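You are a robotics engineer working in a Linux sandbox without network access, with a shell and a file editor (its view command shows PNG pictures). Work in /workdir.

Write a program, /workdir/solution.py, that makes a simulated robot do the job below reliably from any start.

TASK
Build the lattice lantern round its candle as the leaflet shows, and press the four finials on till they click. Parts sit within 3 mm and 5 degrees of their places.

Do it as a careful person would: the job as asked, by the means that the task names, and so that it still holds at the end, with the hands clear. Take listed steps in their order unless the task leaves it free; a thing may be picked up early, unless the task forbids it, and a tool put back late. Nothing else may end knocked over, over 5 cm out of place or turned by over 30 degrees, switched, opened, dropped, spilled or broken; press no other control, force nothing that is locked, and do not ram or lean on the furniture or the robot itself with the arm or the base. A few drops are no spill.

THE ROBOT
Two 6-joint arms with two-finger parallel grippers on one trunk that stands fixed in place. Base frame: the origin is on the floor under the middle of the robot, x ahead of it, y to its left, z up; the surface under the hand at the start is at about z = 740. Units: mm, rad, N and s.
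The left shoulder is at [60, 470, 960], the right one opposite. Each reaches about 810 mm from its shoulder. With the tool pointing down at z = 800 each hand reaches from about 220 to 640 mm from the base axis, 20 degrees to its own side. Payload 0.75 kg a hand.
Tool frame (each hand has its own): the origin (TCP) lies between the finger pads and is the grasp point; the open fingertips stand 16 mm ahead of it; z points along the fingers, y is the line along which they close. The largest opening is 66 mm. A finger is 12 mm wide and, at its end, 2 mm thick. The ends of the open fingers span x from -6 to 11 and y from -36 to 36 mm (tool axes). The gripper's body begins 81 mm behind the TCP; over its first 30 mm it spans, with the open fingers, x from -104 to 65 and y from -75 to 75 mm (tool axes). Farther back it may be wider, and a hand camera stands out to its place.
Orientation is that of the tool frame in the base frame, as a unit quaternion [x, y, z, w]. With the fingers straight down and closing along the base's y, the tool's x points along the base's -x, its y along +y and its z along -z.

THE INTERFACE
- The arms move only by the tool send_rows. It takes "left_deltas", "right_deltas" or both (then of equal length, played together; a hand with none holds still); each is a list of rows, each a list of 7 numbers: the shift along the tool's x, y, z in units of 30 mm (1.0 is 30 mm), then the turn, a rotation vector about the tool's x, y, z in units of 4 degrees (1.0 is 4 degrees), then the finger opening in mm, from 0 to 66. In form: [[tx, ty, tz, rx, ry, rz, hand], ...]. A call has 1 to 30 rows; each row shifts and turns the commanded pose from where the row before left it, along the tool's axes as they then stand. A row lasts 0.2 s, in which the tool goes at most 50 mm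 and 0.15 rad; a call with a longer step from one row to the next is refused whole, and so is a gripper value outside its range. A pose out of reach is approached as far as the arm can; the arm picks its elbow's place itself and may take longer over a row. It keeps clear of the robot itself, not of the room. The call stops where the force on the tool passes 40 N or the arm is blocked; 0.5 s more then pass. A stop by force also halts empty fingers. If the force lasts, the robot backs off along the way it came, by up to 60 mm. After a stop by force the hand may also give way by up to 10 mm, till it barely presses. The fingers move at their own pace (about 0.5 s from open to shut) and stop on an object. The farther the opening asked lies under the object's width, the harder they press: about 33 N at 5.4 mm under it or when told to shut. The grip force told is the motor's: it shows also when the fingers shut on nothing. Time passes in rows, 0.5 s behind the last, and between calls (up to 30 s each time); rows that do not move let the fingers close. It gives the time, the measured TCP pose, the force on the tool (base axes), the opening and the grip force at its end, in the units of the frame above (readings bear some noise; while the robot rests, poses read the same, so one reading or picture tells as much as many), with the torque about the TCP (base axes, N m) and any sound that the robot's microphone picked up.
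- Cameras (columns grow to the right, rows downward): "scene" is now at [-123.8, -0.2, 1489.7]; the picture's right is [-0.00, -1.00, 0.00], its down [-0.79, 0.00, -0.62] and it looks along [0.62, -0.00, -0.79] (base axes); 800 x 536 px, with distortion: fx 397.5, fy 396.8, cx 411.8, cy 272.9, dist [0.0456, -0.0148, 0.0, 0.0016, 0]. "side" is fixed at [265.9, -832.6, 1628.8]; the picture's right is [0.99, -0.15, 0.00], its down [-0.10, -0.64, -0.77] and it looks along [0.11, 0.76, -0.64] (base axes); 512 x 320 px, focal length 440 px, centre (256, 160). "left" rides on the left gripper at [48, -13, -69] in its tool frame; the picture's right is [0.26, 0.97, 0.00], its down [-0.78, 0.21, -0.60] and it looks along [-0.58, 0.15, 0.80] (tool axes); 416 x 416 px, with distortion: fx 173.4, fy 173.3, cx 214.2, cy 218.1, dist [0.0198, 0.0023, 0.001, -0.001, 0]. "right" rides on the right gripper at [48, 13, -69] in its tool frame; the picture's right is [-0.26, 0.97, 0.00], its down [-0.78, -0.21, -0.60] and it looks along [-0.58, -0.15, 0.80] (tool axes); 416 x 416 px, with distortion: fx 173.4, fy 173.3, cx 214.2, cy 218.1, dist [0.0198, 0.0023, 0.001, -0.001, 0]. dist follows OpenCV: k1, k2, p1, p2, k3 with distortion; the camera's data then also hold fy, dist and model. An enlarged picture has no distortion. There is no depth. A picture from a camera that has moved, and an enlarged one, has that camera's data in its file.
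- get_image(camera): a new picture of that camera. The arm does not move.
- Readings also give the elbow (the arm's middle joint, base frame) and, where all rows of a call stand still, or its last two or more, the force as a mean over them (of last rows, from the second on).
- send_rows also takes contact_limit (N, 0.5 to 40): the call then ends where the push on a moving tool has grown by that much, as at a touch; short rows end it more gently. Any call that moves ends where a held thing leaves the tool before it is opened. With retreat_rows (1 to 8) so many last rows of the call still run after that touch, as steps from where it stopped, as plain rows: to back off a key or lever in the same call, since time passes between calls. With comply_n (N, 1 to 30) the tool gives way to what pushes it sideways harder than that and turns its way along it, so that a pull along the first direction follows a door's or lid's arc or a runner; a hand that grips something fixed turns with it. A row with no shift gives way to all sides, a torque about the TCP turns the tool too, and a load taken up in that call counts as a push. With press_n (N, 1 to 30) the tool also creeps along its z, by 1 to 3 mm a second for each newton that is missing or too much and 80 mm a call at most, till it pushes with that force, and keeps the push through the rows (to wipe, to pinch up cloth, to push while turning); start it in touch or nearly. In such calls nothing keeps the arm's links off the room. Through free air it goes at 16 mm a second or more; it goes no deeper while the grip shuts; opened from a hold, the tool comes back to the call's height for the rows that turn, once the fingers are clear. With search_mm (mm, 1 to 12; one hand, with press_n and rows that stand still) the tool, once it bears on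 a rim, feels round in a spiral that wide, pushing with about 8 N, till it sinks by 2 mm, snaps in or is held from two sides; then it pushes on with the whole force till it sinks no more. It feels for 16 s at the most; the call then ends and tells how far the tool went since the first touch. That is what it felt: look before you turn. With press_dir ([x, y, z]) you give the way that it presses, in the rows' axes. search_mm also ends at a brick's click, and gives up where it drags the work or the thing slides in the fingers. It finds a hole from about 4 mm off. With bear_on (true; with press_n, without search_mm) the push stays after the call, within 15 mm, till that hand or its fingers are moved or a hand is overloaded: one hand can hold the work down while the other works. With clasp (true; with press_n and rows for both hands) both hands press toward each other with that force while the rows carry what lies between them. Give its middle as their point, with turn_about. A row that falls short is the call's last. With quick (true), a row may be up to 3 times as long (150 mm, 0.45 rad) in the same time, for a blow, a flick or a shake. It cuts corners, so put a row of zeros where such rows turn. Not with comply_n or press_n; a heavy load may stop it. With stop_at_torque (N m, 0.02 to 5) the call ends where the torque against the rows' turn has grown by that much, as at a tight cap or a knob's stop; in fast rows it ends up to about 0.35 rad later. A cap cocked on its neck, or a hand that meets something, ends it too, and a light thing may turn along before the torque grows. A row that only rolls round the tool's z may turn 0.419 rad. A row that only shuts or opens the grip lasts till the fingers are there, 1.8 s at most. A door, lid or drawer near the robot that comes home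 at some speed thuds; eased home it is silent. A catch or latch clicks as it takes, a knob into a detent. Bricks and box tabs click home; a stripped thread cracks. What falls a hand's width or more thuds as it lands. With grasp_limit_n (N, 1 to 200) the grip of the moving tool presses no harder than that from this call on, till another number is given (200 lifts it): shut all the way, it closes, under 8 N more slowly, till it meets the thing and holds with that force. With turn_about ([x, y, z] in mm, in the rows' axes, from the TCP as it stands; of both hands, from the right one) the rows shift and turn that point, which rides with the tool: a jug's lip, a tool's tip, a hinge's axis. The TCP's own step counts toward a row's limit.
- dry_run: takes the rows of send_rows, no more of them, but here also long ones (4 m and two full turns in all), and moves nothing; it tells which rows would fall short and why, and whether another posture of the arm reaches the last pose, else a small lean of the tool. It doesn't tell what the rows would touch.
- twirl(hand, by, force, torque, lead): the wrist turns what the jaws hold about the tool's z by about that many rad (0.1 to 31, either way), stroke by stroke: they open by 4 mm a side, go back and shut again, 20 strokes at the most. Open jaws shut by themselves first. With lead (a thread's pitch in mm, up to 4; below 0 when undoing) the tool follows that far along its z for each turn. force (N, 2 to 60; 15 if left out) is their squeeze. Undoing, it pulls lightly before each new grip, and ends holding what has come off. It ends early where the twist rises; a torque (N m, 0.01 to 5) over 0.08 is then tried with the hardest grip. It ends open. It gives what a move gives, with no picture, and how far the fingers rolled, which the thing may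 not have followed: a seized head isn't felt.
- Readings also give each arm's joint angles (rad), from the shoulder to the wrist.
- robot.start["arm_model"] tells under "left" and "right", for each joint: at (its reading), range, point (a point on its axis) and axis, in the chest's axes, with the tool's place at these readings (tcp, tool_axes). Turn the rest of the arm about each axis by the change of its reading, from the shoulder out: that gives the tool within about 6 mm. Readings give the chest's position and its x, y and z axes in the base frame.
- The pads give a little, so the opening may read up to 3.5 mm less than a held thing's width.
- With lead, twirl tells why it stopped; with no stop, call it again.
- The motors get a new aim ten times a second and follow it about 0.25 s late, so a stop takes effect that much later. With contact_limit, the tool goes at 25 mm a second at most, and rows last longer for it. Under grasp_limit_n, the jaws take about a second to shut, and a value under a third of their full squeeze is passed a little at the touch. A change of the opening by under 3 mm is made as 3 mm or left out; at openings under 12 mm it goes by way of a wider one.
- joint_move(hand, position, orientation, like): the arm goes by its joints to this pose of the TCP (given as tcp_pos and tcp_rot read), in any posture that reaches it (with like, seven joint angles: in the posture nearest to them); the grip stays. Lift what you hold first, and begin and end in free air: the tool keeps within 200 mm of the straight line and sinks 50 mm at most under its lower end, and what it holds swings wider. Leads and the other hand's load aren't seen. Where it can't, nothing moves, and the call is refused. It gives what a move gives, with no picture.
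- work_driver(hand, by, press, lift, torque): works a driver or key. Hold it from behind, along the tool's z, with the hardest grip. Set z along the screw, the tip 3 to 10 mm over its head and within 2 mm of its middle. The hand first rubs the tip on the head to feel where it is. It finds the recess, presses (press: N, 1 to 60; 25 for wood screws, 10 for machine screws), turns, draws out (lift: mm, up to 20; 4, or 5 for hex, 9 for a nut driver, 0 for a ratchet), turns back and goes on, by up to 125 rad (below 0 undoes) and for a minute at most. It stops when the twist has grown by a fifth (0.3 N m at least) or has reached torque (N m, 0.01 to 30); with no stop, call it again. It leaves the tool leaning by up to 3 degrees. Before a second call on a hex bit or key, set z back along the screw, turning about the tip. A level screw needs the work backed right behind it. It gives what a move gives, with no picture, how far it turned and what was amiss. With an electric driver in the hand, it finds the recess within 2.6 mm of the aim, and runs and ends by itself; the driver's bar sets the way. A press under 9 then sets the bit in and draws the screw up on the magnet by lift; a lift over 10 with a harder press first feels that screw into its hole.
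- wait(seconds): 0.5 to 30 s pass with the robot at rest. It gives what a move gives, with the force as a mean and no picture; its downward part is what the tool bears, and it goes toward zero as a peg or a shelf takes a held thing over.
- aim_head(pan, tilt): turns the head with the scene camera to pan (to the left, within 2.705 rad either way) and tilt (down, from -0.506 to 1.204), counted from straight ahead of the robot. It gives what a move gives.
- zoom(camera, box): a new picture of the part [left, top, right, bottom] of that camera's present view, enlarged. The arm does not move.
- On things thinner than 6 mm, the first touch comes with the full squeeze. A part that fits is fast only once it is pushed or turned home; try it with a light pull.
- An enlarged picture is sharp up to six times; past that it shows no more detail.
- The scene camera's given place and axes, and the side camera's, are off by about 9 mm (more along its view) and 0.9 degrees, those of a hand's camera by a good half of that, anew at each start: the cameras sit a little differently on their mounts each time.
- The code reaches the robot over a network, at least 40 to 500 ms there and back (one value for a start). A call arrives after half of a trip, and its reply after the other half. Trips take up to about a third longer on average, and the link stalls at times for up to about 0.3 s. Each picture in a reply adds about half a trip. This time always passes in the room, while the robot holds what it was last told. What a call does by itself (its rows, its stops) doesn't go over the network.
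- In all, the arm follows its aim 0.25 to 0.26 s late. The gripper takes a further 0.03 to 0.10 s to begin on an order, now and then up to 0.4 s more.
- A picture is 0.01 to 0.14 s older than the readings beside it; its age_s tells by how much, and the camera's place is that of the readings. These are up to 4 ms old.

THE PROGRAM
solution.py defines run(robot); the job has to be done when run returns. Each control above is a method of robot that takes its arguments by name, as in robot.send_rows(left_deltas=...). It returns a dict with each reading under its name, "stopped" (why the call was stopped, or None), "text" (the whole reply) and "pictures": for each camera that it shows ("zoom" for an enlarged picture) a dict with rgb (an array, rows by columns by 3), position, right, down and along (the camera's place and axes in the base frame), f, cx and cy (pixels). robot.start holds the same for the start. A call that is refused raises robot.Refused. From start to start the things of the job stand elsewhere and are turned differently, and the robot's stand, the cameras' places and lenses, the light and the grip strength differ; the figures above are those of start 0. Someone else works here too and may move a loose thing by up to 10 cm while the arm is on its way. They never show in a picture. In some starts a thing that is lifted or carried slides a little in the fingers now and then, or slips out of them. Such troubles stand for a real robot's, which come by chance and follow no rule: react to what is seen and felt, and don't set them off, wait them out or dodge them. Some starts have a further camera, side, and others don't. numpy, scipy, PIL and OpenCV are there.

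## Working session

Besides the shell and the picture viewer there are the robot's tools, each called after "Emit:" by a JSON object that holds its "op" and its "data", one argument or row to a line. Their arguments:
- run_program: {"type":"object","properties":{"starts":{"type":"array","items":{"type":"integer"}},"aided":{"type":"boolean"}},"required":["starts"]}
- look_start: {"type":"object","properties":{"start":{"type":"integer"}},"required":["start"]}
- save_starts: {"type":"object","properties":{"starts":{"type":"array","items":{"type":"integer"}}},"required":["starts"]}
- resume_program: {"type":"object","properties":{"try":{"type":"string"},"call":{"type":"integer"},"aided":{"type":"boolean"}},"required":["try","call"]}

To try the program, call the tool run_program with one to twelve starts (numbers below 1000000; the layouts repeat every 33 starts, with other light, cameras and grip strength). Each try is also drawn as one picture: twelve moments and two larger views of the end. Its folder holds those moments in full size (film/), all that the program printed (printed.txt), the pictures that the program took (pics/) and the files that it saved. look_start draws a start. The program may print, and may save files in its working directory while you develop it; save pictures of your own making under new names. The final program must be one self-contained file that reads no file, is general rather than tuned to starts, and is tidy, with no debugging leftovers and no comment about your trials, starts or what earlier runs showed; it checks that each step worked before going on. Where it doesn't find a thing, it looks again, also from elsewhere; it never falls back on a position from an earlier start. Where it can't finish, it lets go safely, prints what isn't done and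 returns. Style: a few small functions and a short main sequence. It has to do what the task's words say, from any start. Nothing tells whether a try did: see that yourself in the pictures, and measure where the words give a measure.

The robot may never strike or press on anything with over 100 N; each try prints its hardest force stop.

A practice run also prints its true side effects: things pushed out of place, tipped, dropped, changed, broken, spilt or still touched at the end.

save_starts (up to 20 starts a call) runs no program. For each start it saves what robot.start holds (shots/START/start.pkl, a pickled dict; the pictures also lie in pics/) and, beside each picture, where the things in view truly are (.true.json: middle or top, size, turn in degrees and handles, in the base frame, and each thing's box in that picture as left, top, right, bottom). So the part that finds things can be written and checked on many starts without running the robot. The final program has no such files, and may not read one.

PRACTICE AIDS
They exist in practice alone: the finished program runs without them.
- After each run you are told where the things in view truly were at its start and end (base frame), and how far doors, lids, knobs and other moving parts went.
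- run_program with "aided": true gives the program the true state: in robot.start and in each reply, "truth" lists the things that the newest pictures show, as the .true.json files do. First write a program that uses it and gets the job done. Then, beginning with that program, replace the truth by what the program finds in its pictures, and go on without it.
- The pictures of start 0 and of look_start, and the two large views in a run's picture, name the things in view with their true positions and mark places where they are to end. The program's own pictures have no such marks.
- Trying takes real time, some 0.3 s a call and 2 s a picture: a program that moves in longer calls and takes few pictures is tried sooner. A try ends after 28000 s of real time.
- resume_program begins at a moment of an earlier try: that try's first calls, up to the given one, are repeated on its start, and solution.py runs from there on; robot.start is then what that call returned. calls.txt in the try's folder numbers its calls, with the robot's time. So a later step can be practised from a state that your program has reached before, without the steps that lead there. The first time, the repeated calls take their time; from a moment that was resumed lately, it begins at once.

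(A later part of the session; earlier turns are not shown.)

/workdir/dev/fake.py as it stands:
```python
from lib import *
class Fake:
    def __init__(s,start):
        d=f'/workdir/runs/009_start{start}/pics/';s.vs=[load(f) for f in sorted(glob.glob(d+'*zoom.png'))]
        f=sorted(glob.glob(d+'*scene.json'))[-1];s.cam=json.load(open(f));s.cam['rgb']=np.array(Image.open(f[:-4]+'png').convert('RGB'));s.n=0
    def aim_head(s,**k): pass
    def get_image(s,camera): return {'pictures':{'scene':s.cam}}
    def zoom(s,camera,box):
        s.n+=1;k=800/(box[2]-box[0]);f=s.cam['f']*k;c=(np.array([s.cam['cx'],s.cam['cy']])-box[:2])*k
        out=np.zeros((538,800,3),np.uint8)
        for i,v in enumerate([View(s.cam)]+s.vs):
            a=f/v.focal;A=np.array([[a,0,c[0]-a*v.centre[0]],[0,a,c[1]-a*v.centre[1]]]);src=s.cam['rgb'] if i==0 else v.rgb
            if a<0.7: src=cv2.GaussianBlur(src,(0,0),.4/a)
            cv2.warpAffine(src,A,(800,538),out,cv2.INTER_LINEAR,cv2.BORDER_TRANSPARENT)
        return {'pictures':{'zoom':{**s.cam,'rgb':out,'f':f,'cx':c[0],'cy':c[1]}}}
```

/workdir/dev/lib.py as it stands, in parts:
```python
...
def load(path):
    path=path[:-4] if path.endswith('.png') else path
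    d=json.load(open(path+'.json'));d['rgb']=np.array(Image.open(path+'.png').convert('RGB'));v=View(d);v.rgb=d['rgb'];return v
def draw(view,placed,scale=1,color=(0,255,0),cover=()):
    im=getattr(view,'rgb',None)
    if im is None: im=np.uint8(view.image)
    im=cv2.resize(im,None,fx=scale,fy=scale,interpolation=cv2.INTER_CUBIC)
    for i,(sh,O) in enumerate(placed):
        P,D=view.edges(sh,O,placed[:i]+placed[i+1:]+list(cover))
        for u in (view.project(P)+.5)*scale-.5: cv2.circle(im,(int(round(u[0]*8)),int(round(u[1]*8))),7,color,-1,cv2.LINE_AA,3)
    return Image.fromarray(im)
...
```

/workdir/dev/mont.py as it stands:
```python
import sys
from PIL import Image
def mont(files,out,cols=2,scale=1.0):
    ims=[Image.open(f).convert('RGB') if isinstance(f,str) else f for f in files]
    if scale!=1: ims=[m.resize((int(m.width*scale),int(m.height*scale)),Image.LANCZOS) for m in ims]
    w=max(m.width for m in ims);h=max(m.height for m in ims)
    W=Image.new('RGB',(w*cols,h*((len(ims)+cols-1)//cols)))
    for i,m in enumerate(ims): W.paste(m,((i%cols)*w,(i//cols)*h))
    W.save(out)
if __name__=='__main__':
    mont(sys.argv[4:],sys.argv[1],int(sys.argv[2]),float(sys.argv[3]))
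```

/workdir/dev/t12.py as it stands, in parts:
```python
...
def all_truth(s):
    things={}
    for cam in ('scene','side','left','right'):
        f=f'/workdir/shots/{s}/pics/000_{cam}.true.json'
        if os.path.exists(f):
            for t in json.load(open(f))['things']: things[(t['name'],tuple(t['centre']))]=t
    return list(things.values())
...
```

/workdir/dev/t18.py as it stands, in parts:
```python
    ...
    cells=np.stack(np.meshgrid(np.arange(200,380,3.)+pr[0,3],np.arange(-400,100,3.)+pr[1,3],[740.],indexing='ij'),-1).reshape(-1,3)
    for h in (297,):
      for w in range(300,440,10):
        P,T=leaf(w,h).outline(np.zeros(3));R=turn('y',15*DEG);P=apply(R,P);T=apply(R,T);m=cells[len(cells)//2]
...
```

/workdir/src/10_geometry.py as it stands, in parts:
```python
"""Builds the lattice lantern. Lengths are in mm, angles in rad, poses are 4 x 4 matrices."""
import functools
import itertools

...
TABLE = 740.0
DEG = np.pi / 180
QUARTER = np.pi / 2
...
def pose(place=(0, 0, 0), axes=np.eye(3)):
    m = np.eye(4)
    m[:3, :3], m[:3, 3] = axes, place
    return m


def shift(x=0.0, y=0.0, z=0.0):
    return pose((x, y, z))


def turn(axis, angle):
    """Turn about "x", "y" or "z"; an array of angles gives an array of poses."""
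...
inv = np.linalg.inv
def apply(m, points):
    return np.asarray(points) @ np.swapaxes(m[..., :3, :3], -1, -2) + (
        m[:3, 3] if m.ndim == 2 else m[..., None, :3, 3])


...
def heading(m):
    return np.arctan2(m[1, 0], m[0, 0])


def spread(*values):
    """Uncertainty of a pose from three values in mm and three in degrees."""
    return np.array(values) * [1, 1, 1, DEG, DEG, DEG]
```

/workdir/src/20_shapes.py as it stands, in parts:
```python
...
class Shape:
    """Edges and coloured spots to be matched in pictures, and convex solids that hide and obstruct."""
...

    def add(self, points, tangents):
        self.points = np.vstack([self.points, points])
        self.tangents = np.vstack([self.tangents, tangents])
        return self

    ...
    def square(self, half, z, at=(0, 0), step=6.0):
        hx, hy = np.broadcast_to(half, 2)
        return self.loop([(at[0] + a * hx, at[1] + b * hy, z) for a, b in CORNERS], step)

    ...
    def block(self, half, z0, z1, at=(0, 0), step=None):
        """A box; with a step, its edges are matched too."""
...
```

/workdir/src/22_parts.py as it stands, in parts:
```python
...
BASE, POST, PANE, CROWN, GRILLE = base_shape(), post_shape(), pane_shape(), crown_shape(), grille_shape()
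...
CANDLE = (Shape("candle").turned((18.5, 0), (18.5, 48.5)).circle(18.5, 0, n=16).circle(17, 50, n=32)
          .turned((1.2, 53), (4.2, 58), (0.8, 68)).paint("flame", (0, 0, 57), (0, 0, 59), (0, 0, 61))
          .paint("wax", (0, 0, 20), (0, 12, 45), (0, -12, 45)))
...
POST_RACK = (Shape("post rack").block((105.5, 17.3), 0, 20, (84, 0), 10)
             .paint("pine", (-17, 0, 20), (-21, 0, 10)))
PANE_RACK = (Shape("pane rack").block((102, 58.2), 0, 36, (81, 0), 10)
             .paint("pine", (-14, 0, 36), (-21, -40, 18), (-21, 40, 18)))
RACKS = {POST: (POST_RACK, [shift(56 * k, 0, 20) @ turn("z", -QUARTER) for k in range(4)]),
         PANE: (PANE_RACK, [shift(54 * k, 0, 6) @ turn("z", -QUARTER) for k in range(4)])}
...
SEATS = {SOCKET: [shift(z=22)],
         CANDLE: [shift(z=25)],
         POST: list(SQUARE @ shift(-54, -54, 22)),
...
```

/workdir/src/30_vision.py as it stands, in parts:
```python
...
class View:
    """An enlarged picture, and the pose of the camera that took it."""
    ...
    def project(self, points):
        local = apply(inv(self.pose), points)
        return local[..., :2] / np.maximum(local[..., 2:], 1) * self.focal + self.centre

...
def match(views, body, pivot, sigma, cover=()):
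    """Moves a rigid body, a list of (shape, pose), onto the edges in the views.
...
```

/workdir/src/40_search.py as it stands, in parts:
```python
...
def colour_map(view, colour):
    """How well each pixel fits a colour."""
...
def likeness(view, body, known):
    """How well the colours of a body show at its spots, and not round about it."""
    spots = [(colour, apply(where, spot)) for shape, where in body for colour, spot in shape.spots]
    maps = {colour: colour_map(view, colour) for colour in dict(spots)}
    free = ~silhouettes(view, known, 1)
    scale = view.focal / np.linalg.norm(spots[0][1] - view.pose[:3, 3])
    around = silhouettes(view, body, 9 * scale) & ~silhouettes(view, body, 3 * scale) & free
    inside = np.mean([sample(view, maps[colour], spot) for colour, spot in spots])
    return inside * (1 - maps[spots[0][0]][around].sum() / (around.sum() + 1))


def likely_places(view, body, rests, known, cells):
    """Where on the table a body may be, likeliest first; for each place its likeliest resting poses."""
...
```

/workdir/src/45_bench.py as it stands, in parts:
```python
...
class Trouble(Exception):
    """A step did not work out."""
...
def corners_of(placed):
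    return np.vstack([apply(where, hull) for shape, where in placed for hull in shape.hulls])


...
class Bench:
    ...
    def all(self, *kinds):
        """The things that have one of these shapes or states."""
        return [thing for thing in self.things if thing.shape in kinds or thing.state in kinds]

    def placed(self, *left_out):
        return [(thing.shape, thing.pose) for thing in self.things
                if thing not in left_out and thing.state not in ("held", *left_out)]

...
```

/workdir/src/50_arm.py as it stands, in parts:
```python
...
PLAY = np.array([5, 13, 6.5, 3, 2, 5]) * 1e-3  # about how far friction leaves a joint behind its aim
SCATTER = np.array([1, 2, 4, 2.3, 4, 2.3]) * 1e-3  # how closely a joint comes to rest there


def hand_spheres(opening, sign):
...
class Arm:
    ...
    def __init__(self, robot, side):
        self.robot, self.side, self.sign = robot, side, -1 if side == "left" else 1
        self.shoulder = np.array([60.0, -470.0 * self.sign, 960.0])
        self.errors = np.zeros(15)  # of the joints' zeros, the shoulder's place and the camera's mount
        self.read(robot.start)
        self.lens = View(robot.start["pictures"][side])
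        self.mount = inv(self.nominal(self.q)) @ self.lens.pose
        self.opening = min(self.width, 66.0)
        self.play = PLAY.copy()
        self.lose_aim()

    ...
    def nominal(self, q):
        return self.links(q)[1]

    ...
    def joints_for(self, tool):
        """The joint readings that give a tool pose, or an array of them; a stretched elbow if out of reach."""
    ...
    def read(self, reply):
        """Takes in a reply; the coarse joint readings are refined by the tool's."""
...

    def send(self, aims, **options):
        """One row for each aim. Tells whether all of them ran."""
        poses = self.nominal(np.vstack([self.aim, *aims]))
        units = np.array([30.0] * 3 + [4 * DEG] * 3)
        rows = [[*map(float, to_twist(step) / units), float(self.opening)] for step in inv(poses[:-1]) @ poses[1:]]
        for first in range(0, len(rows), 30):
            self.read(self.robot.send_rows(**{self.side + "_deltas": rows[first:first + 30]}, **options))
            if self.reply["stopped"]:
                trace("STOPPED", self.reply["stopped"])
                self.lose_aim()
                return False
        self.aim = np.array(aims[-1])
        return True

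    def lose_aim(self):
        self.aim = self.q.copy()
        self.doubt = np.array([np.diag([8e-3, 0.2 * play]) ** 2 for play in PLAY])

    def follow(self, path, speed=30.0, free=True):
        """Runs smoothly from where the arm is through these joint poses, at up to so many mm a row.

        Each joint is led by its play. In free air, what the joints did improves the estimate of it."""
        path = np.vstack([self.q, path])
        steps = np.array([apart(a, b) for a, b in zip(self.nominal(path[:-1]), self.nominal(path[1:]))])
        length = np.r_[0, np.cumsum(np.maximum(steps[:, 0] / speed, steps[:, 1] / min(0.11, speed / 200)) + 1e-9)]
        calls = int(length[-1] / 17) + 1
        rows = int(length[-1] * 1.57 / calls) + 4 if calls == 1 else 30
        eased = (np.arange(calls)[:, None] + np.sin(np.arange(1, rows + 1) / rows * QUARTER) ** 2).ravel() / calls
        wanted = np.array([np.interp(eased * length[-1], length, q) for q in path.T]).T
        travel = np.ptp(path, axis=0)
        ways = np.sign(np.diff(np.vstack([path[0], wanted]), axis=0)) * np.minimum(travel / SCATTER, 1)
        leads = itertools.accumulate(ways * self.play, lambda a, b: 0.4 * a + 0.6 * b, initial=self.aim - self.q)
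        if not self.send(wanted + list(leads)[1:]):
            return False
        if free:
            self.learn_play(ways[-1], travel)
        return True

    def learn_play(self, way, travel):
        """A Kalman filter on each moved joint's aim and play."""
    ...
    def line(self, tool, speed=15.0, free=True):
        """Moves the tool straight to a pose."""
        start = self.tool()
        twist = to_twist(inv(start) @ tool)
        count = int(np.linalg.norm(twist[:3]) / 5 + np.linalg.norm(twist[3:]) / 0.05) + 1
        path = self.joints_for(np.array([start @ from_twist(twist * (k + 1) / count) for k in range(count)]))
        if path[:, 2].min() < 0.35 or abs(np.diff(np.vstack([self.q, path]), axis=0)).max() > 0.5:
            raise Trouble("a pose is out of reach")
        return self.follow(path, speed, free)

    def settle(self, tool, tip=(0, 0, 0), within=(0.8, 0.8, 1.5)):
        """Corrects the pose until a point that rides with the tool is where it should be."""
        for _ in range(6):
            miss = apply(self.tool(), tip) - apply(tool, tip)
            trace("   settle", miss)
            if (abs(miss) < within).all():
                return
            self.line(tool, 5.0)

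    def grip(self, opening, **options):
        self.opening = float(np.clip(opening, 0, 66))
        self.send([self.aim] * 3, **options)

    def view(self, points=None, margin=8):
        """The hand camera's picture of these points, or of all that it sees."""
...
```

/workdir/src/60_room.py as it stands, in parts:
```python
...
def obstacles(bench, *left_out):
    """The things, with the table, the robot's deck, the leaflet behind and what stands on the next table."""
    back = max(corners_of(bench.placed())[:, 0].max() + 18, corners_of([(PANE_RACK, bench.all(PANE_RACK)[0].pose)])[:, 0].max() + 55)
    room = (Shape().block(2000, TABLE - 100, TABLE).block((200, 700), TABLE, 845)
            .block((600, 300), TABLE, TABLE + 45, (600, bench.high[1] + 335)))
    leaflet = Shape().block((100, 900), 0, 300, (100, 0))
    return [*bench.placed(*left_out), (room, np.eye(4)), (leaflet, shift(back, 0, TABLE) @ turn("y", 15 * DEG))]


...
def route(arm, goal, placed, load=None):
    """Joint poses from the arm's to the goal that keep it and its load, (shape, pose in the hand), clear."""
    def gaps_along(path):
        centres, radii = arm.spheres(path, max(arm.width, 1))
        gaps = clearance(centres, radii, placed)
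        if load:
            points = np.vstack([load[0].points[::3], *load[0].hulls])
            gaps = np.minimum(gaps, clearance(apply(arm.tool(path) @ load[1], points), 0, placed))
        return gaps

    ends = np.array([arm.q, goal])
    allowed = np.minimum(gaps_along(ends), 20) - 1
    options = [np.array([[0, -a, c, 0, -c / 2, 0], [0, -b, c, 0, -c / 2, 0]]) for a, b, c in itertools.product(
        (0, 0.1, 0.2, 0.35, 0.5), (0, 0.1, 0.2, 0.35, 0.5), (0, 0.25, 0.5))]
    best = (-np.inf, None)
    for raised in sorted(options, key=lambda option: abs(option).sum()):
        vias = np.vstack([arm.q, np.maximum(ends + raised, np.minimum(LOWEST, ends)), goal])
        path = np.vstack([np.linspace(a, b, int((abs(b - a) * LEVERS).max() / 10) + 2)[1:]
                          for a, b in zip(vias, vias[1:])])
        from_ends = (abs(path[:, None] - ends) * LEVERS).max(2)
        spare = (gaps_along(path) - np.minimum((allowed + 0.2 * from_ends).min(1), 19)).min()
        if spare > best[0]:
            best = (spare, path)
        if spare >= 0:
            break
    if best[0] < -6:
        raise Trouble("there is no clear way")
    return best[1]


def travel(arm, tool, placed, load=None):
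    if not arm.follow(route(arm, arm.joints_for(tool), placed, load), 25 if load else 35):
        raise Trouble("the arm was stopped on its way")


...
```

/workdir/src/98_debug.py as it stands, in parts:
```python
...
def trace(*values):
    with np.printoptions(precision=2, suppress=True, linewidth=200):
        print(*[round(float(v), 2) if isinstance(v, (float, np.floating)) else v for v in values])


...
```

View /workdir/pics/a.png

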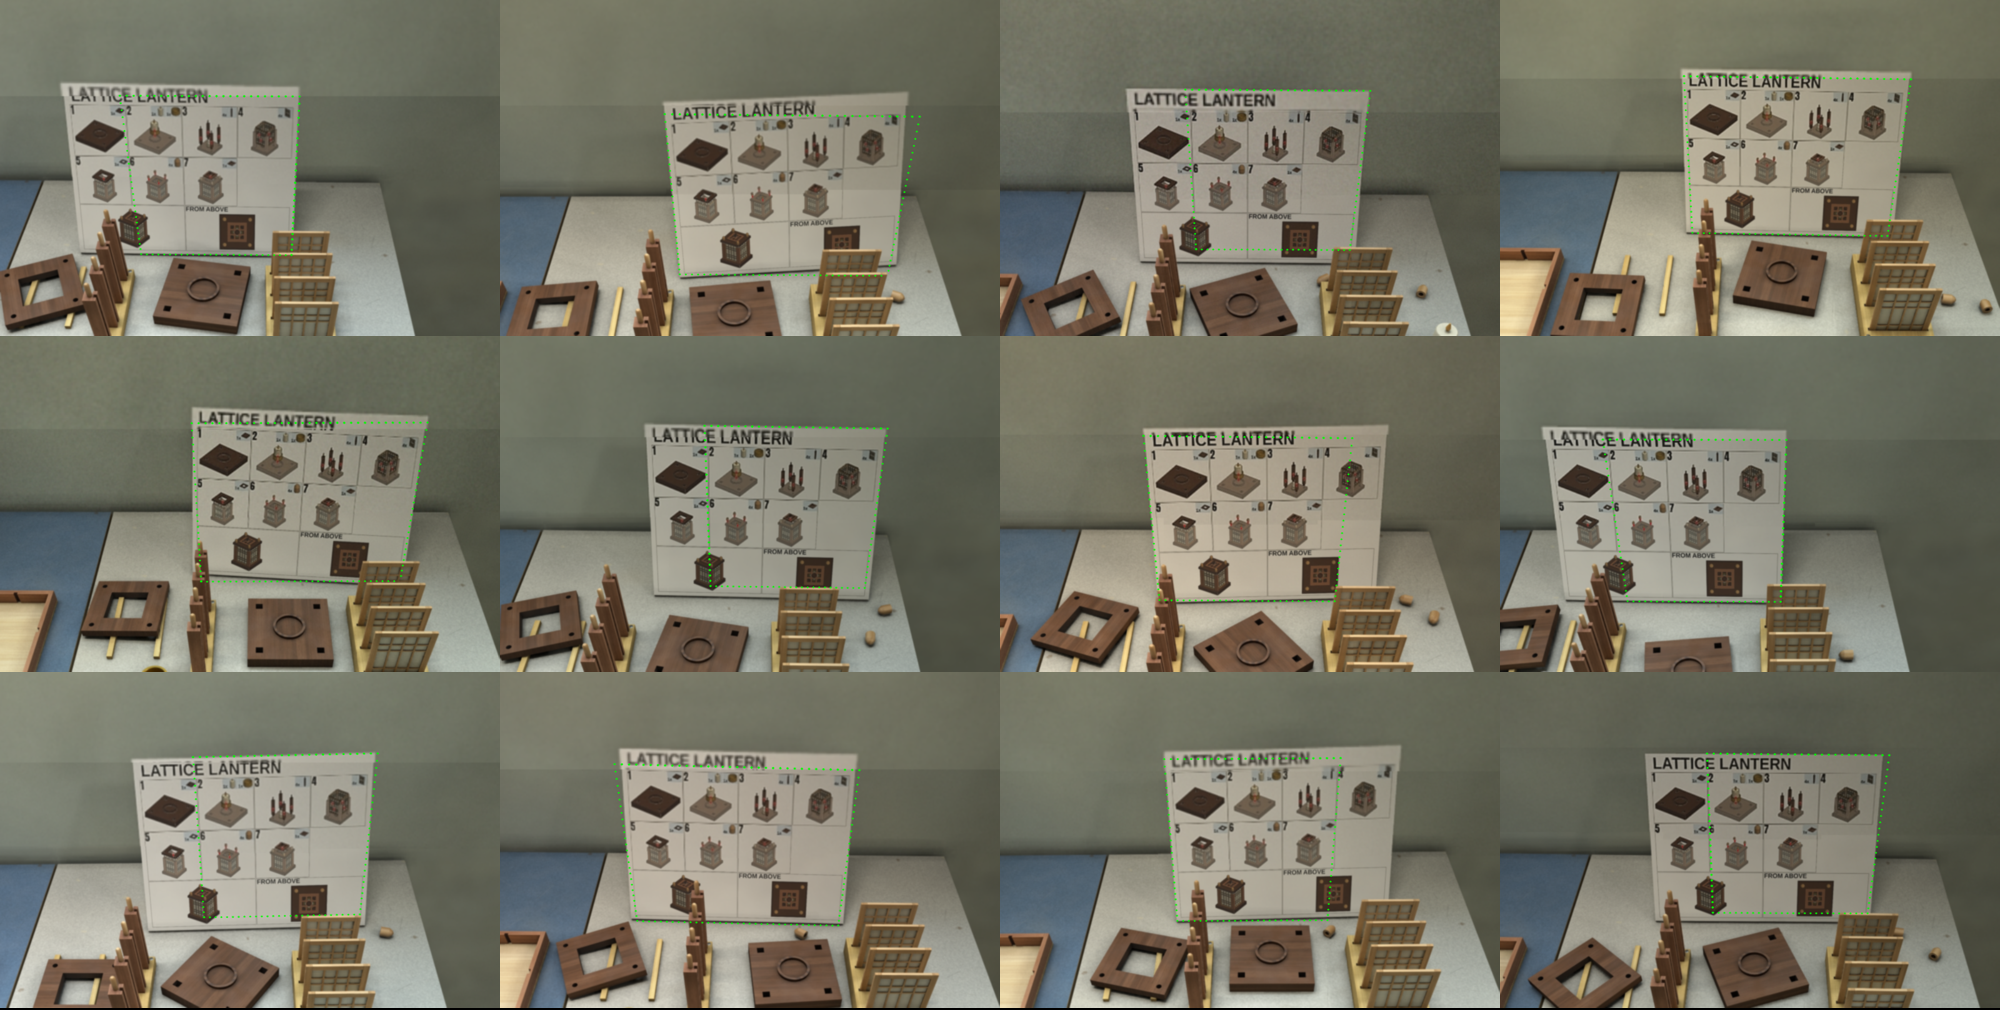

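```bash
cd /workdir/dev; sed -i 's/for h in (297,):/for h in (312,318,324,330):/; s/for w in range(300,440,10):/for w in (396,402,408):/' t18.py; timeout 550 python t18.py
```

```text
33 (np.float32(0.6170859), 396, 312) [ 255.85 -120.86] [ 0.13 15.99 -0.78] 0.54 far 217
34 (np.float32(0.52728325), 402, 312) [ 254.52 -218.58] [-0.25 14.51  0.53] 0.3 far 216
35 (np.float32(0.64350426), 402, 312) [ 273.72 -133.99] [ 0.03 15.73 -0.26] 0.6 far 208
36 (np.float32(0.6403094), 402, 312) [ 288.57 -151.01] [ 0.09 14.71 -1.1 ] 0.56 far 207
37 (np.float32(0.62646514), 402, 312) [ 266.83 -184.51] [ 0.15 14.62 -0.75] 0.28 far 236
38 (np.float32(0.59159553), 402, 312) [ 289.23 -249.59] [-0.04 15.42 -0.76] 0.56 far 276
39 (np.float32(0.56831765), 408, 312) [ 279.06 -166.41] [-0.37 15.79  2.22] 0.55 far 284
40 (np.float32(0.62468684), 396, 318) [ 264.3  -107.12] [ 0.02 14.09 -1.08] 0.56 far 239
41 (np.float32(0.5881056), 396, 318) [ 280.86 -201.01] [-0.35 13.59  1.11] 0.56 far 261
42 (np.float32(0.6629391), 402, 312) [273.12 -63.11] [ 0.07 15.   -0.73] 0.58 far 242
43 (np.float32(0.6213523), 402, 312) [ 277.53 -143.5 ] [-0.36 14.65  1.52] 0.57 far 233
44 (np.float32(0.62666523), 396, 312) [ 289.28 -151.29] [-0.19 14.7   0.19] 0.64 far 210
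```

View /workdir/pics/a.png

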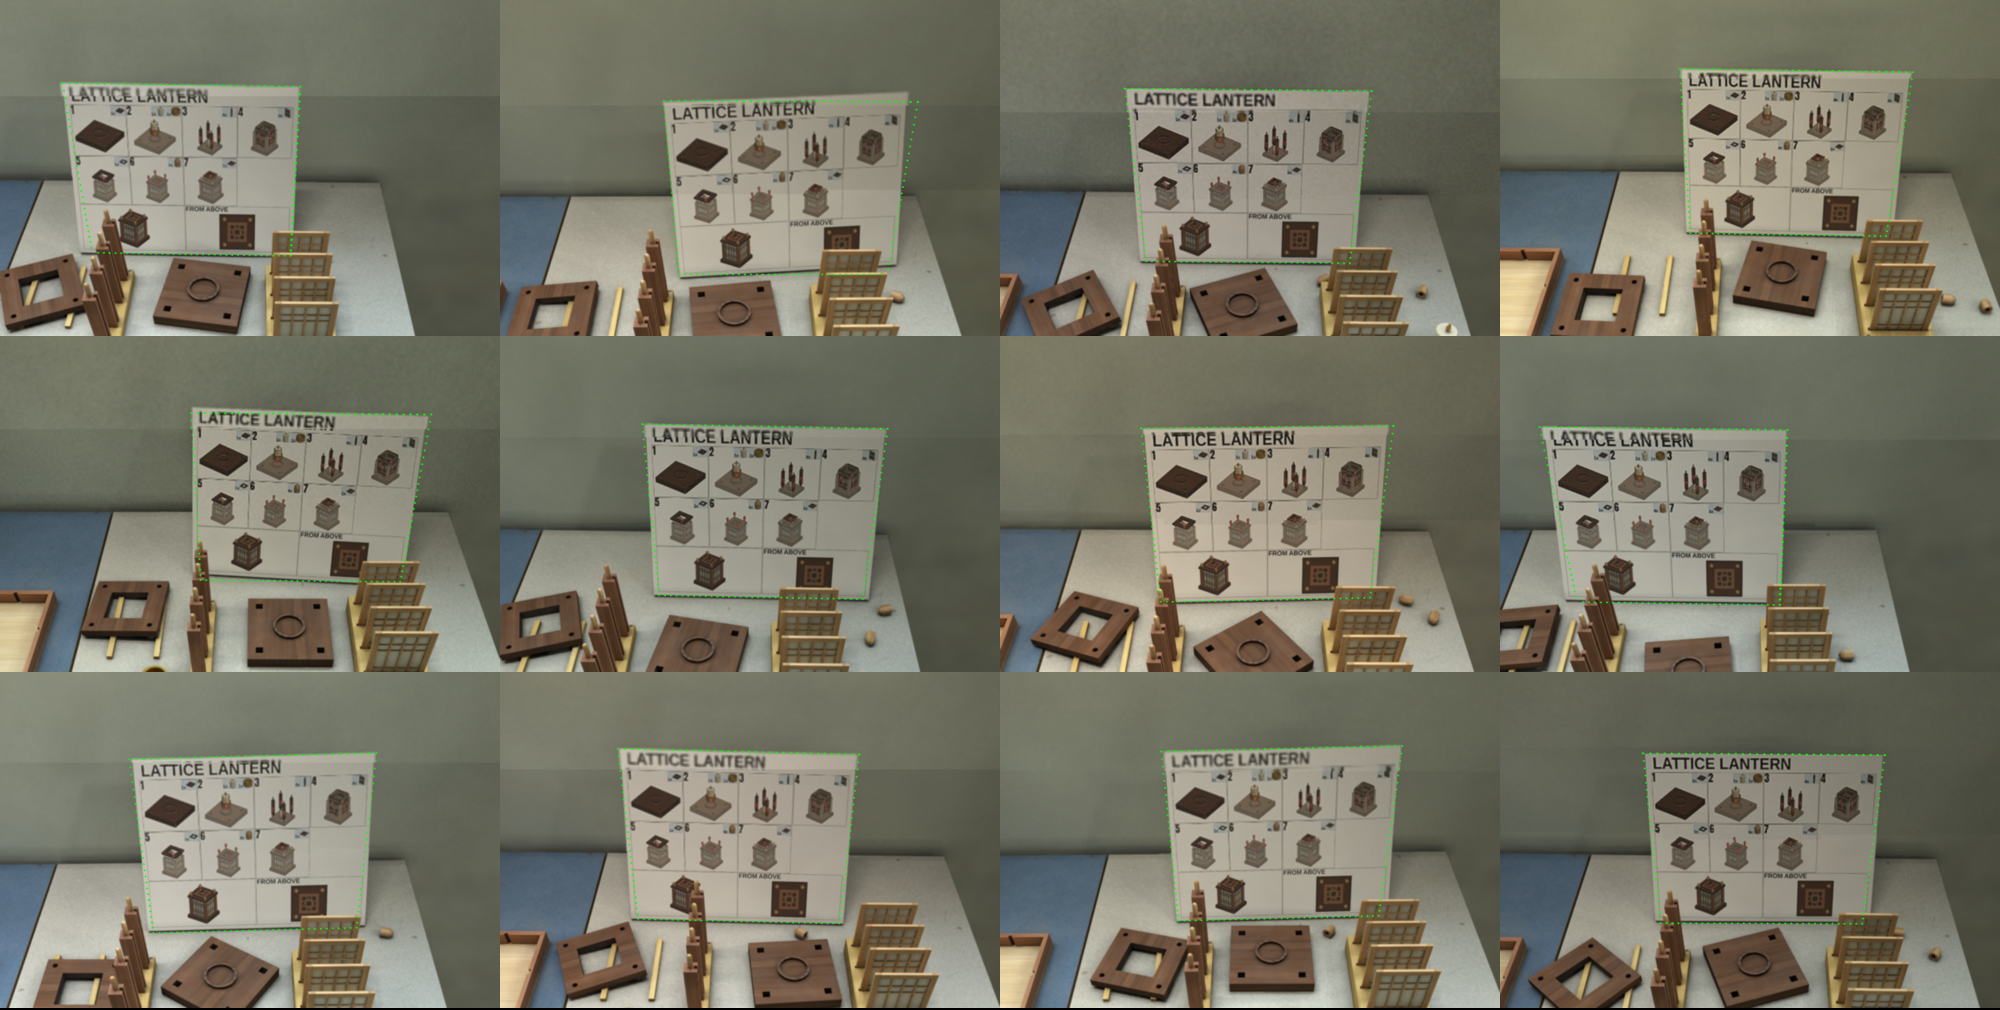

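```bash
cd /workdir; python - <<'E'
s=open('src/22_parts.py').read()
s=s.replace('''RACKS = {POST''','''LEAFLET = Shape("leaflet").square((201, 157), 0, (0, 157), 12).block((206, 162), -100, 4, (0, 157))
RACKS = {POST''')
open('src/22_parts.py','w').write(s)
E
cat > dev/t19.py <<'E'
from fake import *
import lib
from t12 import all_truth
out={}
ims=[]
for s in range(33):
    d=json.load(open(f'/workdir/shots/{s}/pics/000_scene.json'));rgb=np.array(Image.open(f'/workdir/shots/{s}/pics/000_scene.png').convert('RGB'))
    K=np.array([[d['f'],0,d['cx']],[0,d['fy'],d['cy']],[0,0,1]]);K2=np.array([[d['f'],0,d['cx']],[0,d['f'],d['cy']],[0,0,1]])
    d['rgb']=cv2.undistort(rgb,K,np.array(d['dist']),None,K2);v=View(d);v.rgb=d['rgb']
    T=all_truth(s);x0,y0=sorted([t['centre'] for t in T if t['name']=='grooved post'])[0][:2]
    at=shift(x0,y0,740);body=[(POST_RACK,at)]+[(POST,at@m) for m in RACKS[POST][1]];at=shift(x0+3,y0-325,740);body+=[(PANE_RACK,at)]+[(PANE,at@m) for m in RACKS[PANE][1]]
    mv,q,_=match([v],body,pose((x0+80,y0-160,740)),spread(12,12,1,.1,.1,1));v.pose=inv(mv)@v.pose
    cells=np.stack(np.meshgrid(np.arange(230,320,3.)+x0,np.arange(-320,0,3.)+y0,[0.],indexing='ij'),-1).reshape(-1,3)
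    rests=[shift(z=TABLE)@turn('z',a*DEG-QUARTER)@turn('x',75*DEG) for a in range(-12,13,3)]
    M=next(likely_places(v,[(LEAFLET,np.eye(4))],rests,[],cells))[0];out[s]=M
    print(s,round(q,2),M[:2,3]-(x0,y0),round(heading(M)/DEG+90))
    u=v.project(apply(M,[0,157,0]));ims.append(draw(v,[(Shape().add(LEAFLET.points,LEAFLET.tangents),M)]).crop((u[0]-125,u[1]-100,u[0]+125,u[1]+100)))
pickle.dump(out,open('leaflets.pkl','wb'))
W=Image.new('RGB',(1750,1000))
for i,im in enumerate(ims): W.paste(im,(i%7*250,i//7*200))
W.save('/workdir/pics/a.png')
E
cd dev; sed -i 's/block((206, 162), -100, 4, (0, 157))/block((206, 162), -100, 0, (0, 157))/' ../src/22_parts.py; timeout 550 python t19.py
```

```text
0 0.49 [ 245. -116.] -3
1 0.41 [ 263. -224.] 3
2 0.46 [ 287. -122.] -3
3 0.53 [ 257. -149.] -3
4 0.5 [ 275. -170.] -6
5 0.47 [ 278. -239.] -6
6 0.48 [ 260. -170.] 0
7 0.46 [281. -95.] -3
8 0.53 [ 275. -197.] -3
9 0.49 [251. -74.] 3
10 0.47 [ 245. -155.] 3
11 0.39 [ 308. -155.] 3
12 0.56 [ 245. -224.] 6
13 0.53 [ 260. -155.] 0
14 0.57 [263. -95.] 9
15 0.42 [269. -68.] 0
16 0.55 [296. -83.] 3
17 0.42 [ 251. -119.] 0
18 0.51 [ 266. -221.] 0
19 0.53 [ 254. -143.] 0
20 0.53 [ 230. -197.] 0
21 0.51 [ 260. -110.] -6
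22 0.53 [ 266. -194.] 3
23 0.56 [248. -35.] 0
24 0.5 [ 266. -164.] -3
25 0.48 [ 251. -170.] 6
26 0.56 [ 236. -206.] 3
27 0.51 [ 272. -107.] -3
28 0.44 [ 236. -191.] -3
29 0.49 [ 284. -137.] -3
30 0.51 [ 272. -152.] -3
31 0.5 [ 257. -176.] -6
32 0.6 [ 266. -149.] 0
```

View /workdir/pics/a.png

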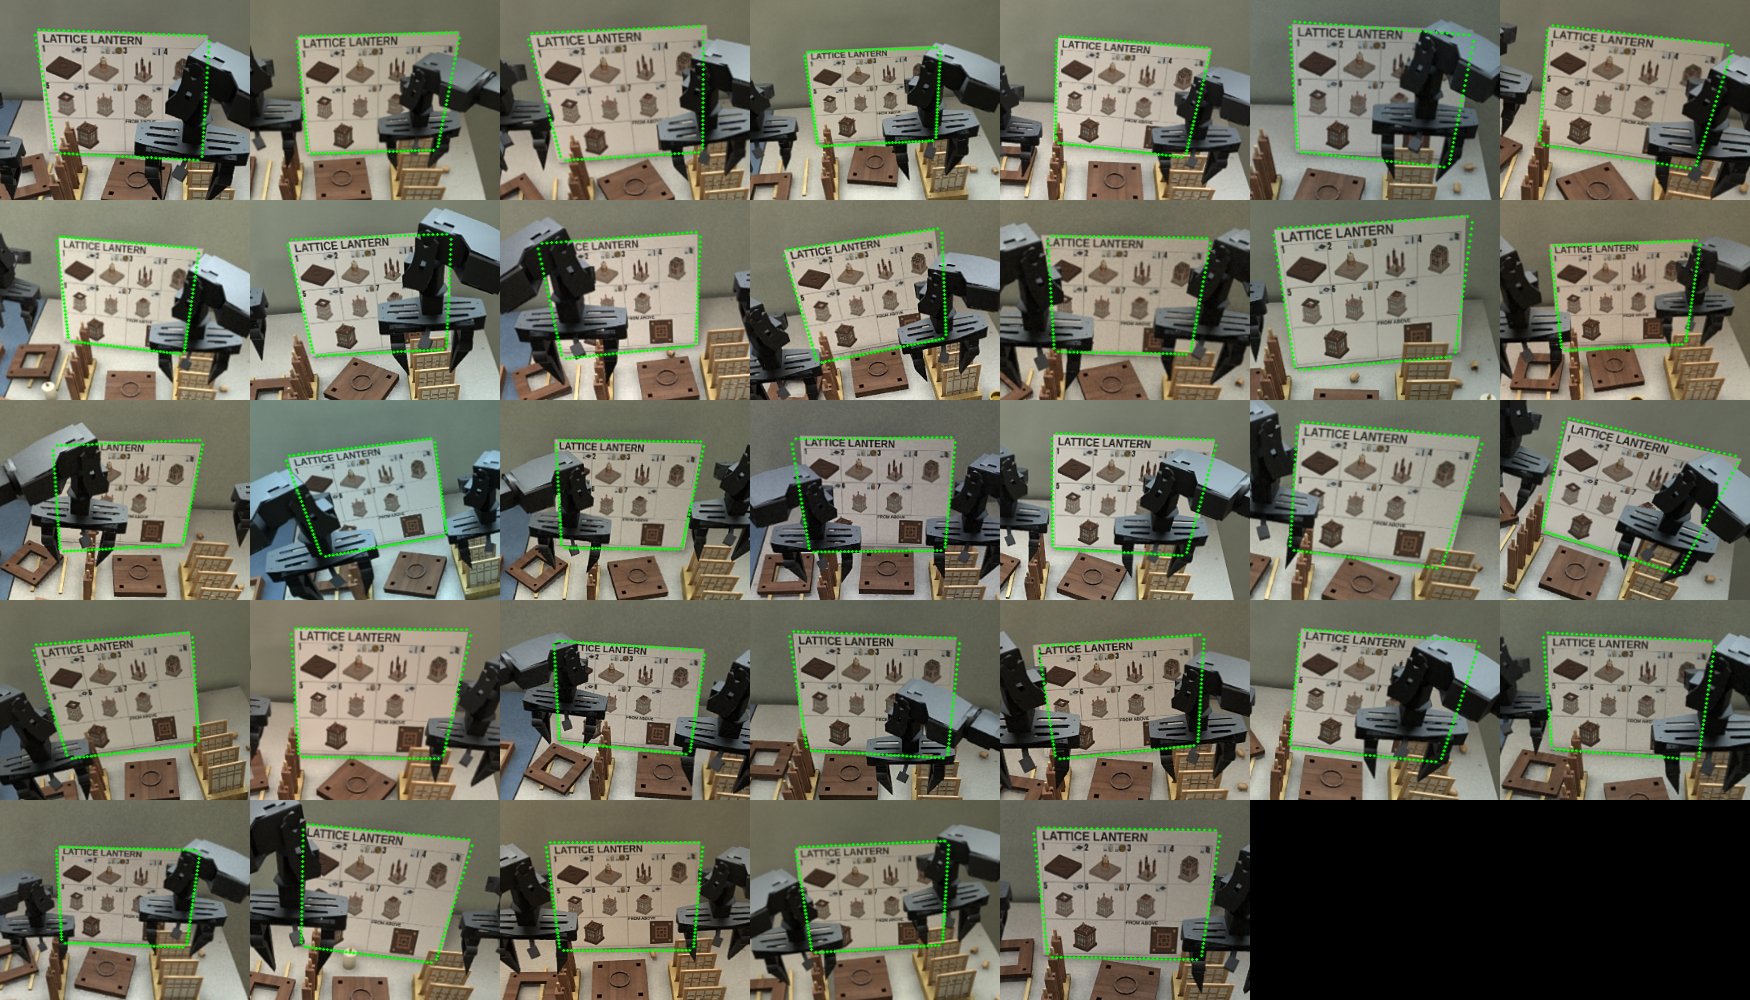

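```bash
cd /workdir; r=runs/020_start15; grep -A1 -E '^sight (candle|pane)|^measure candle' $r/printed.txt | grep -o 's[0-9][0-9][0-9]' | tr '\n' ' '; f=$(grep -A1 -E '^sight (candle|pane)|^measure candle' $r/printed.txt | grep -o 's[0-9][0-9][0-9]' | while read n; do ls $r/$n*; done); python dev/mont.py pics/a.png 4 1.0 $f $r/s012*.jpg $r/s014*.jpg
```

```text
s011 s018 s054 s066 s077 s088 
```

View /workdir/pics/a.png

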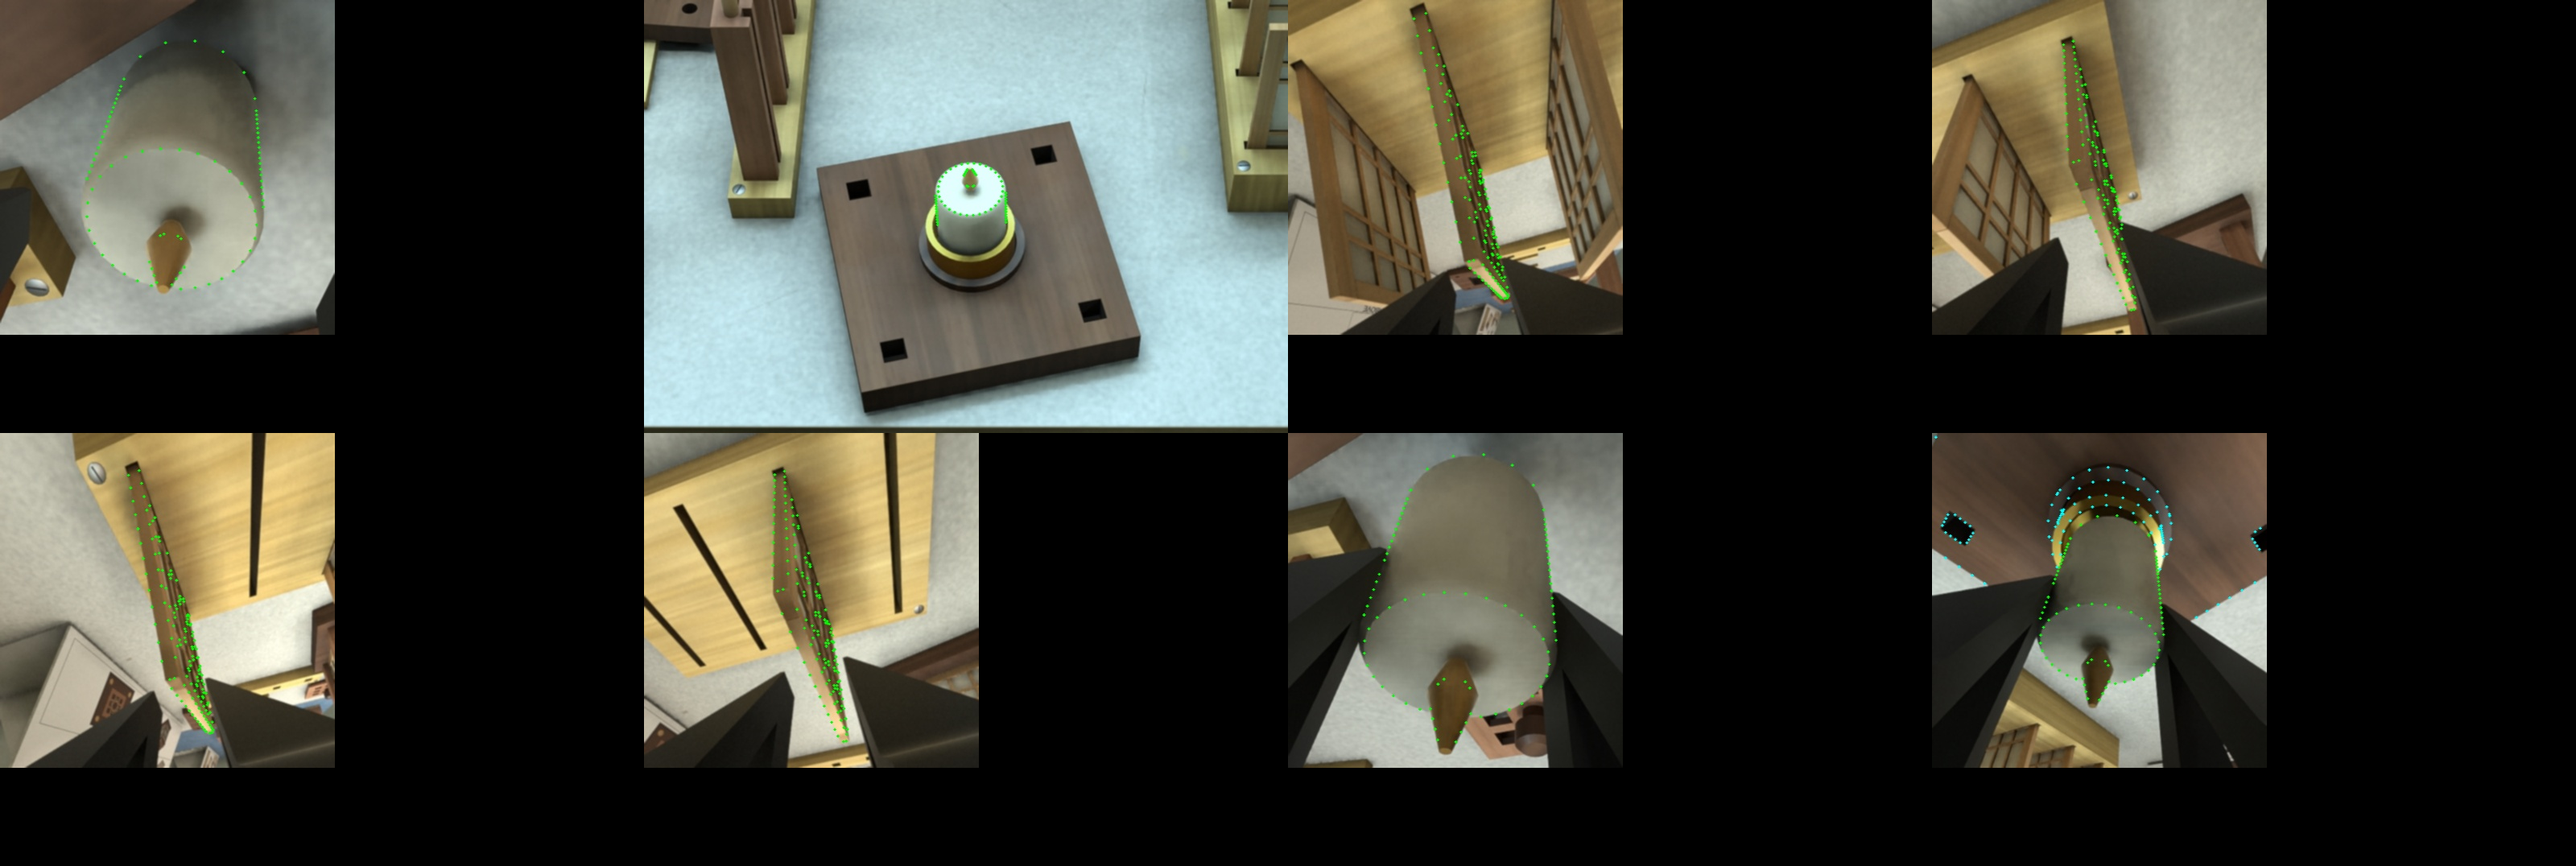

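```bash
cd /workdir; python - <<'E'
def edit(f,*pairs):
    s=open(f).read()
    for a,b in pairs:
        assert s.count(a)==1,(f,a,s.count(a))
        s=s.replace(a,b)
    open(f,'w').write(s)
edit('src/22_parts.py',('(1.2, 53), (4.2, 58), (0.8, 68)','(2, 50), (4.1, 57), (1, 68)'),('CANDLE: [shift(z=25)]','CANDLE: [shift(z=26)]'))
edit('src/10_geometry.py',('import functools\n','import copy\nimport functools\n'))
edit('src/20_shapes.py',('''    def add(self, points''','''    def unpainted(self):
        bare = copy.copy(self)
        bare.spots = []
        return bare

    def add(self, points'''))
edit('src/40_search.py',('''    maps = {colour: colour_map(view, colour) for colour in dict(spots)}
''','''    if not spots:
        return 1.0
    maps = {colour: colour_map(view, colour) for colour in dict(spots)}
'''))
edit('src/50_arm.py',
('''SCATTER = np.array([1, 2, 4, 2.3, 4, 2.3]) * 1e-3  # how closely a joint comes to rest there
''','''SCATTER = np.array([1, 2, 4, 2.3, 4, 2.3]) * 1e-3  # how closely a joint comes to rest there
STIFFNESS = np.array([110, 330, 330, 55, 105, 25]) * 1e3  # N mm per rad
'''),
('''        self.play = PLAY.copy()
''','''        self.play, self.clicked = PLAY.copy(), False
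'''),
('''        """One row for each aim. Tells whether all of them ran."""''','''        """One row for each aim."""'''),
('def send(self, aims, **options):','def send(self, aims):'),
('''rows[first:first + 30]}, **options))
            if self.reply["stopped"]:
                trace("STOPPED", self.reply["stopped"])
                self.lose_aim()
                return False
        self.aim = np.array(aims[-1])
        return True
''','''rows[first:first + 30]}))
            heard = self.reply["text"].partition("heard:")[2].partition("\\n")[0]
            self.clicked |= "snap" in heard or "click" in heard
            trace("HEARD", heard) if heard else None
            if self.reply["stopped"]:
                self.lose_aim()
                raise Trouble(self.reply["stopped"])
        self.aim = np.array(aims[-1])
'''),
('''        if not self.send(wanted + list(leads)[1:]):
            return False
        if free:
            self.learn_play(ways[-1], travel)
        return True
''','''        self.send(wanted + list(leads)[1:])
        trace("   FORCE", self.reply[self.side + "_force"]) if free and np.linalg.norm(self.reply[self.side + "_force"]) > 6 else None
        if free:
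            self.learn_play(ways[-1], travel)
'''),
('        return self.follow(path, speed, free)','        self.follow(path, speed, free)'),
('''        for _ in range(6):
            miss''','''        for attempt in range(6):
            miss'''),
('''                return
            self.line(tool, 5.0)

    def grip(self, opening, **options):
        self.opening = float(np.clip(opening, 0, 66))
        self.send([self.aim] * 3, **options)
''','''                return
            if attempt and np.linalg.norm(miss) > 7:
                raise Trouble(f"the {self.side} hand is held back")
            self.line(tool, 5.0)

    def press(self, tool, tip, force):
        """Aims each joint so far past a tool pose that a point pushes straight down with this force."""
        q = self.joints_for(tool)
        heights = apply(self.nominal(q + 1e-5 * np.eye(7, 6)), [tip])[:, 0, 2]
        lead = force * (heights[6] - heights[:6]) / 1e-5 / STIFFNESS
        aim = q + lead + self.play * np.tanh(3 * lead / self.play)
        self.send([*np.linspace(self.aim, aim, 6)[1:], aim])

    def grip(self, opening):
        self.opening = float(np.clip(opening, 0, 66))
        self.send([self.aim] * 3)

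    def let_go(self, opening):
        """Takes the load off the joints first, so that the hand does not jump."""
        self.send([*np.linspace(self.aim, self.q, 4)[1:], self.q])
        self.grip(opening)
'''))
edit('src/60_room.py',
('''    back = max(corners_of(bench.placed())[:, 0].max() + 18, corners_of([(PANE_RACK, bench.all(PANE_RACK)[0].pose)])[:, 0].max() + 55)
''',''),
('''    leaflet = Shape().block((100, 900), 0, 300, (100, 0))
''',''),
('(leaflet, shift(back, 0, TABLE) @ turn("y", 15 * DEG))]','(LEAFLET, bench.leaflet @ shift(z=5))]'),
('''    if not arm.follow(route(arm, arm.joints_for(tool), placed, load), 25 if load else 35):
        raise Trouble("the arm was stopped on its way")
''','''    arm.follow(route(arm, arm.joints_for(tool), placed, load), 25 if load else 35)
'''))
edit('dev/t12.py',("    return b\n","    b.leaflet=pickle.load(open('leaflets.pkl','rb'))[s]\n    return b\n"))
E
cd dev; timeout 500 python t12.py 7 13 30 32
```

```text
7 site 95,-162,0 l10 c0.1 | xsoc | pos: l10 l10 l10 l10 | pan: r28 l28 r42 r35 | FAIL fin: r70 r80(3) | 
  at [626.85 -71.3 ] ik 1.3 all inf pane rack:2.6 17:inf | kinds [] | seats [np.float64(0.5), np.float64(0.5)][array([475., 405.]), array([ 430., -270.]), array([ 295., -120.]), array([460., 330.]), array([ 385., -210.])] 17s
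13 site 95,-162,0 r30 c1.8 | xsoc | xfin | xfin | pos: l30 r35 r25 l40 | pan: r7 r7 r7 r7 | FAIL fin: r50 r50 | 
  at [ 606.76 -283.17] ik 1.0 all inf pane rack:1.6 17:1.6 | kinds [] | seats [np.float64(0.5), np.float64(0.5)][array([ 475., -405.]), array([430., 270.]), array([ 475., -480.]), array([280.,  60.]), array([445., 195.])] 28s
30 site 95,-142,15 l30 c1.7 | xsoc | xgri | xfin | pos: l10 l20 l20 l10 | pan: r35 r7 r7 r35 | FAIL fin: r50 r70(3) | 
  at [640.83 -91.25] ik 1.6 all inf pane rack:inf 17:2.7 | kinds [] | seats [np.float64(0.5), np.float64(0.5)][array([ 460., -345.]), array([460., 345.]), array([295., 135.]), array([445., 270.]), array([ 310., -150.])] 24s
32 site 95,-142,15 l40 c2.6 | xcan | pos: l20 l10 l10 l20 | pan: r7 r7 r35 r35 | FAIL fin: *r90e(3) r50 r60 | 
  at [ 609.64 -177.29] ik 1.6 all inf pane rack:3.2 17:2.3 | kinds [] | seats [np.float64(0.5), np.float64(0.5)][array([ 460., -345.]), array([415., 240.]), array([475., 375.]), array([295., 135.]), array([ 310., -150.])] 26s
```

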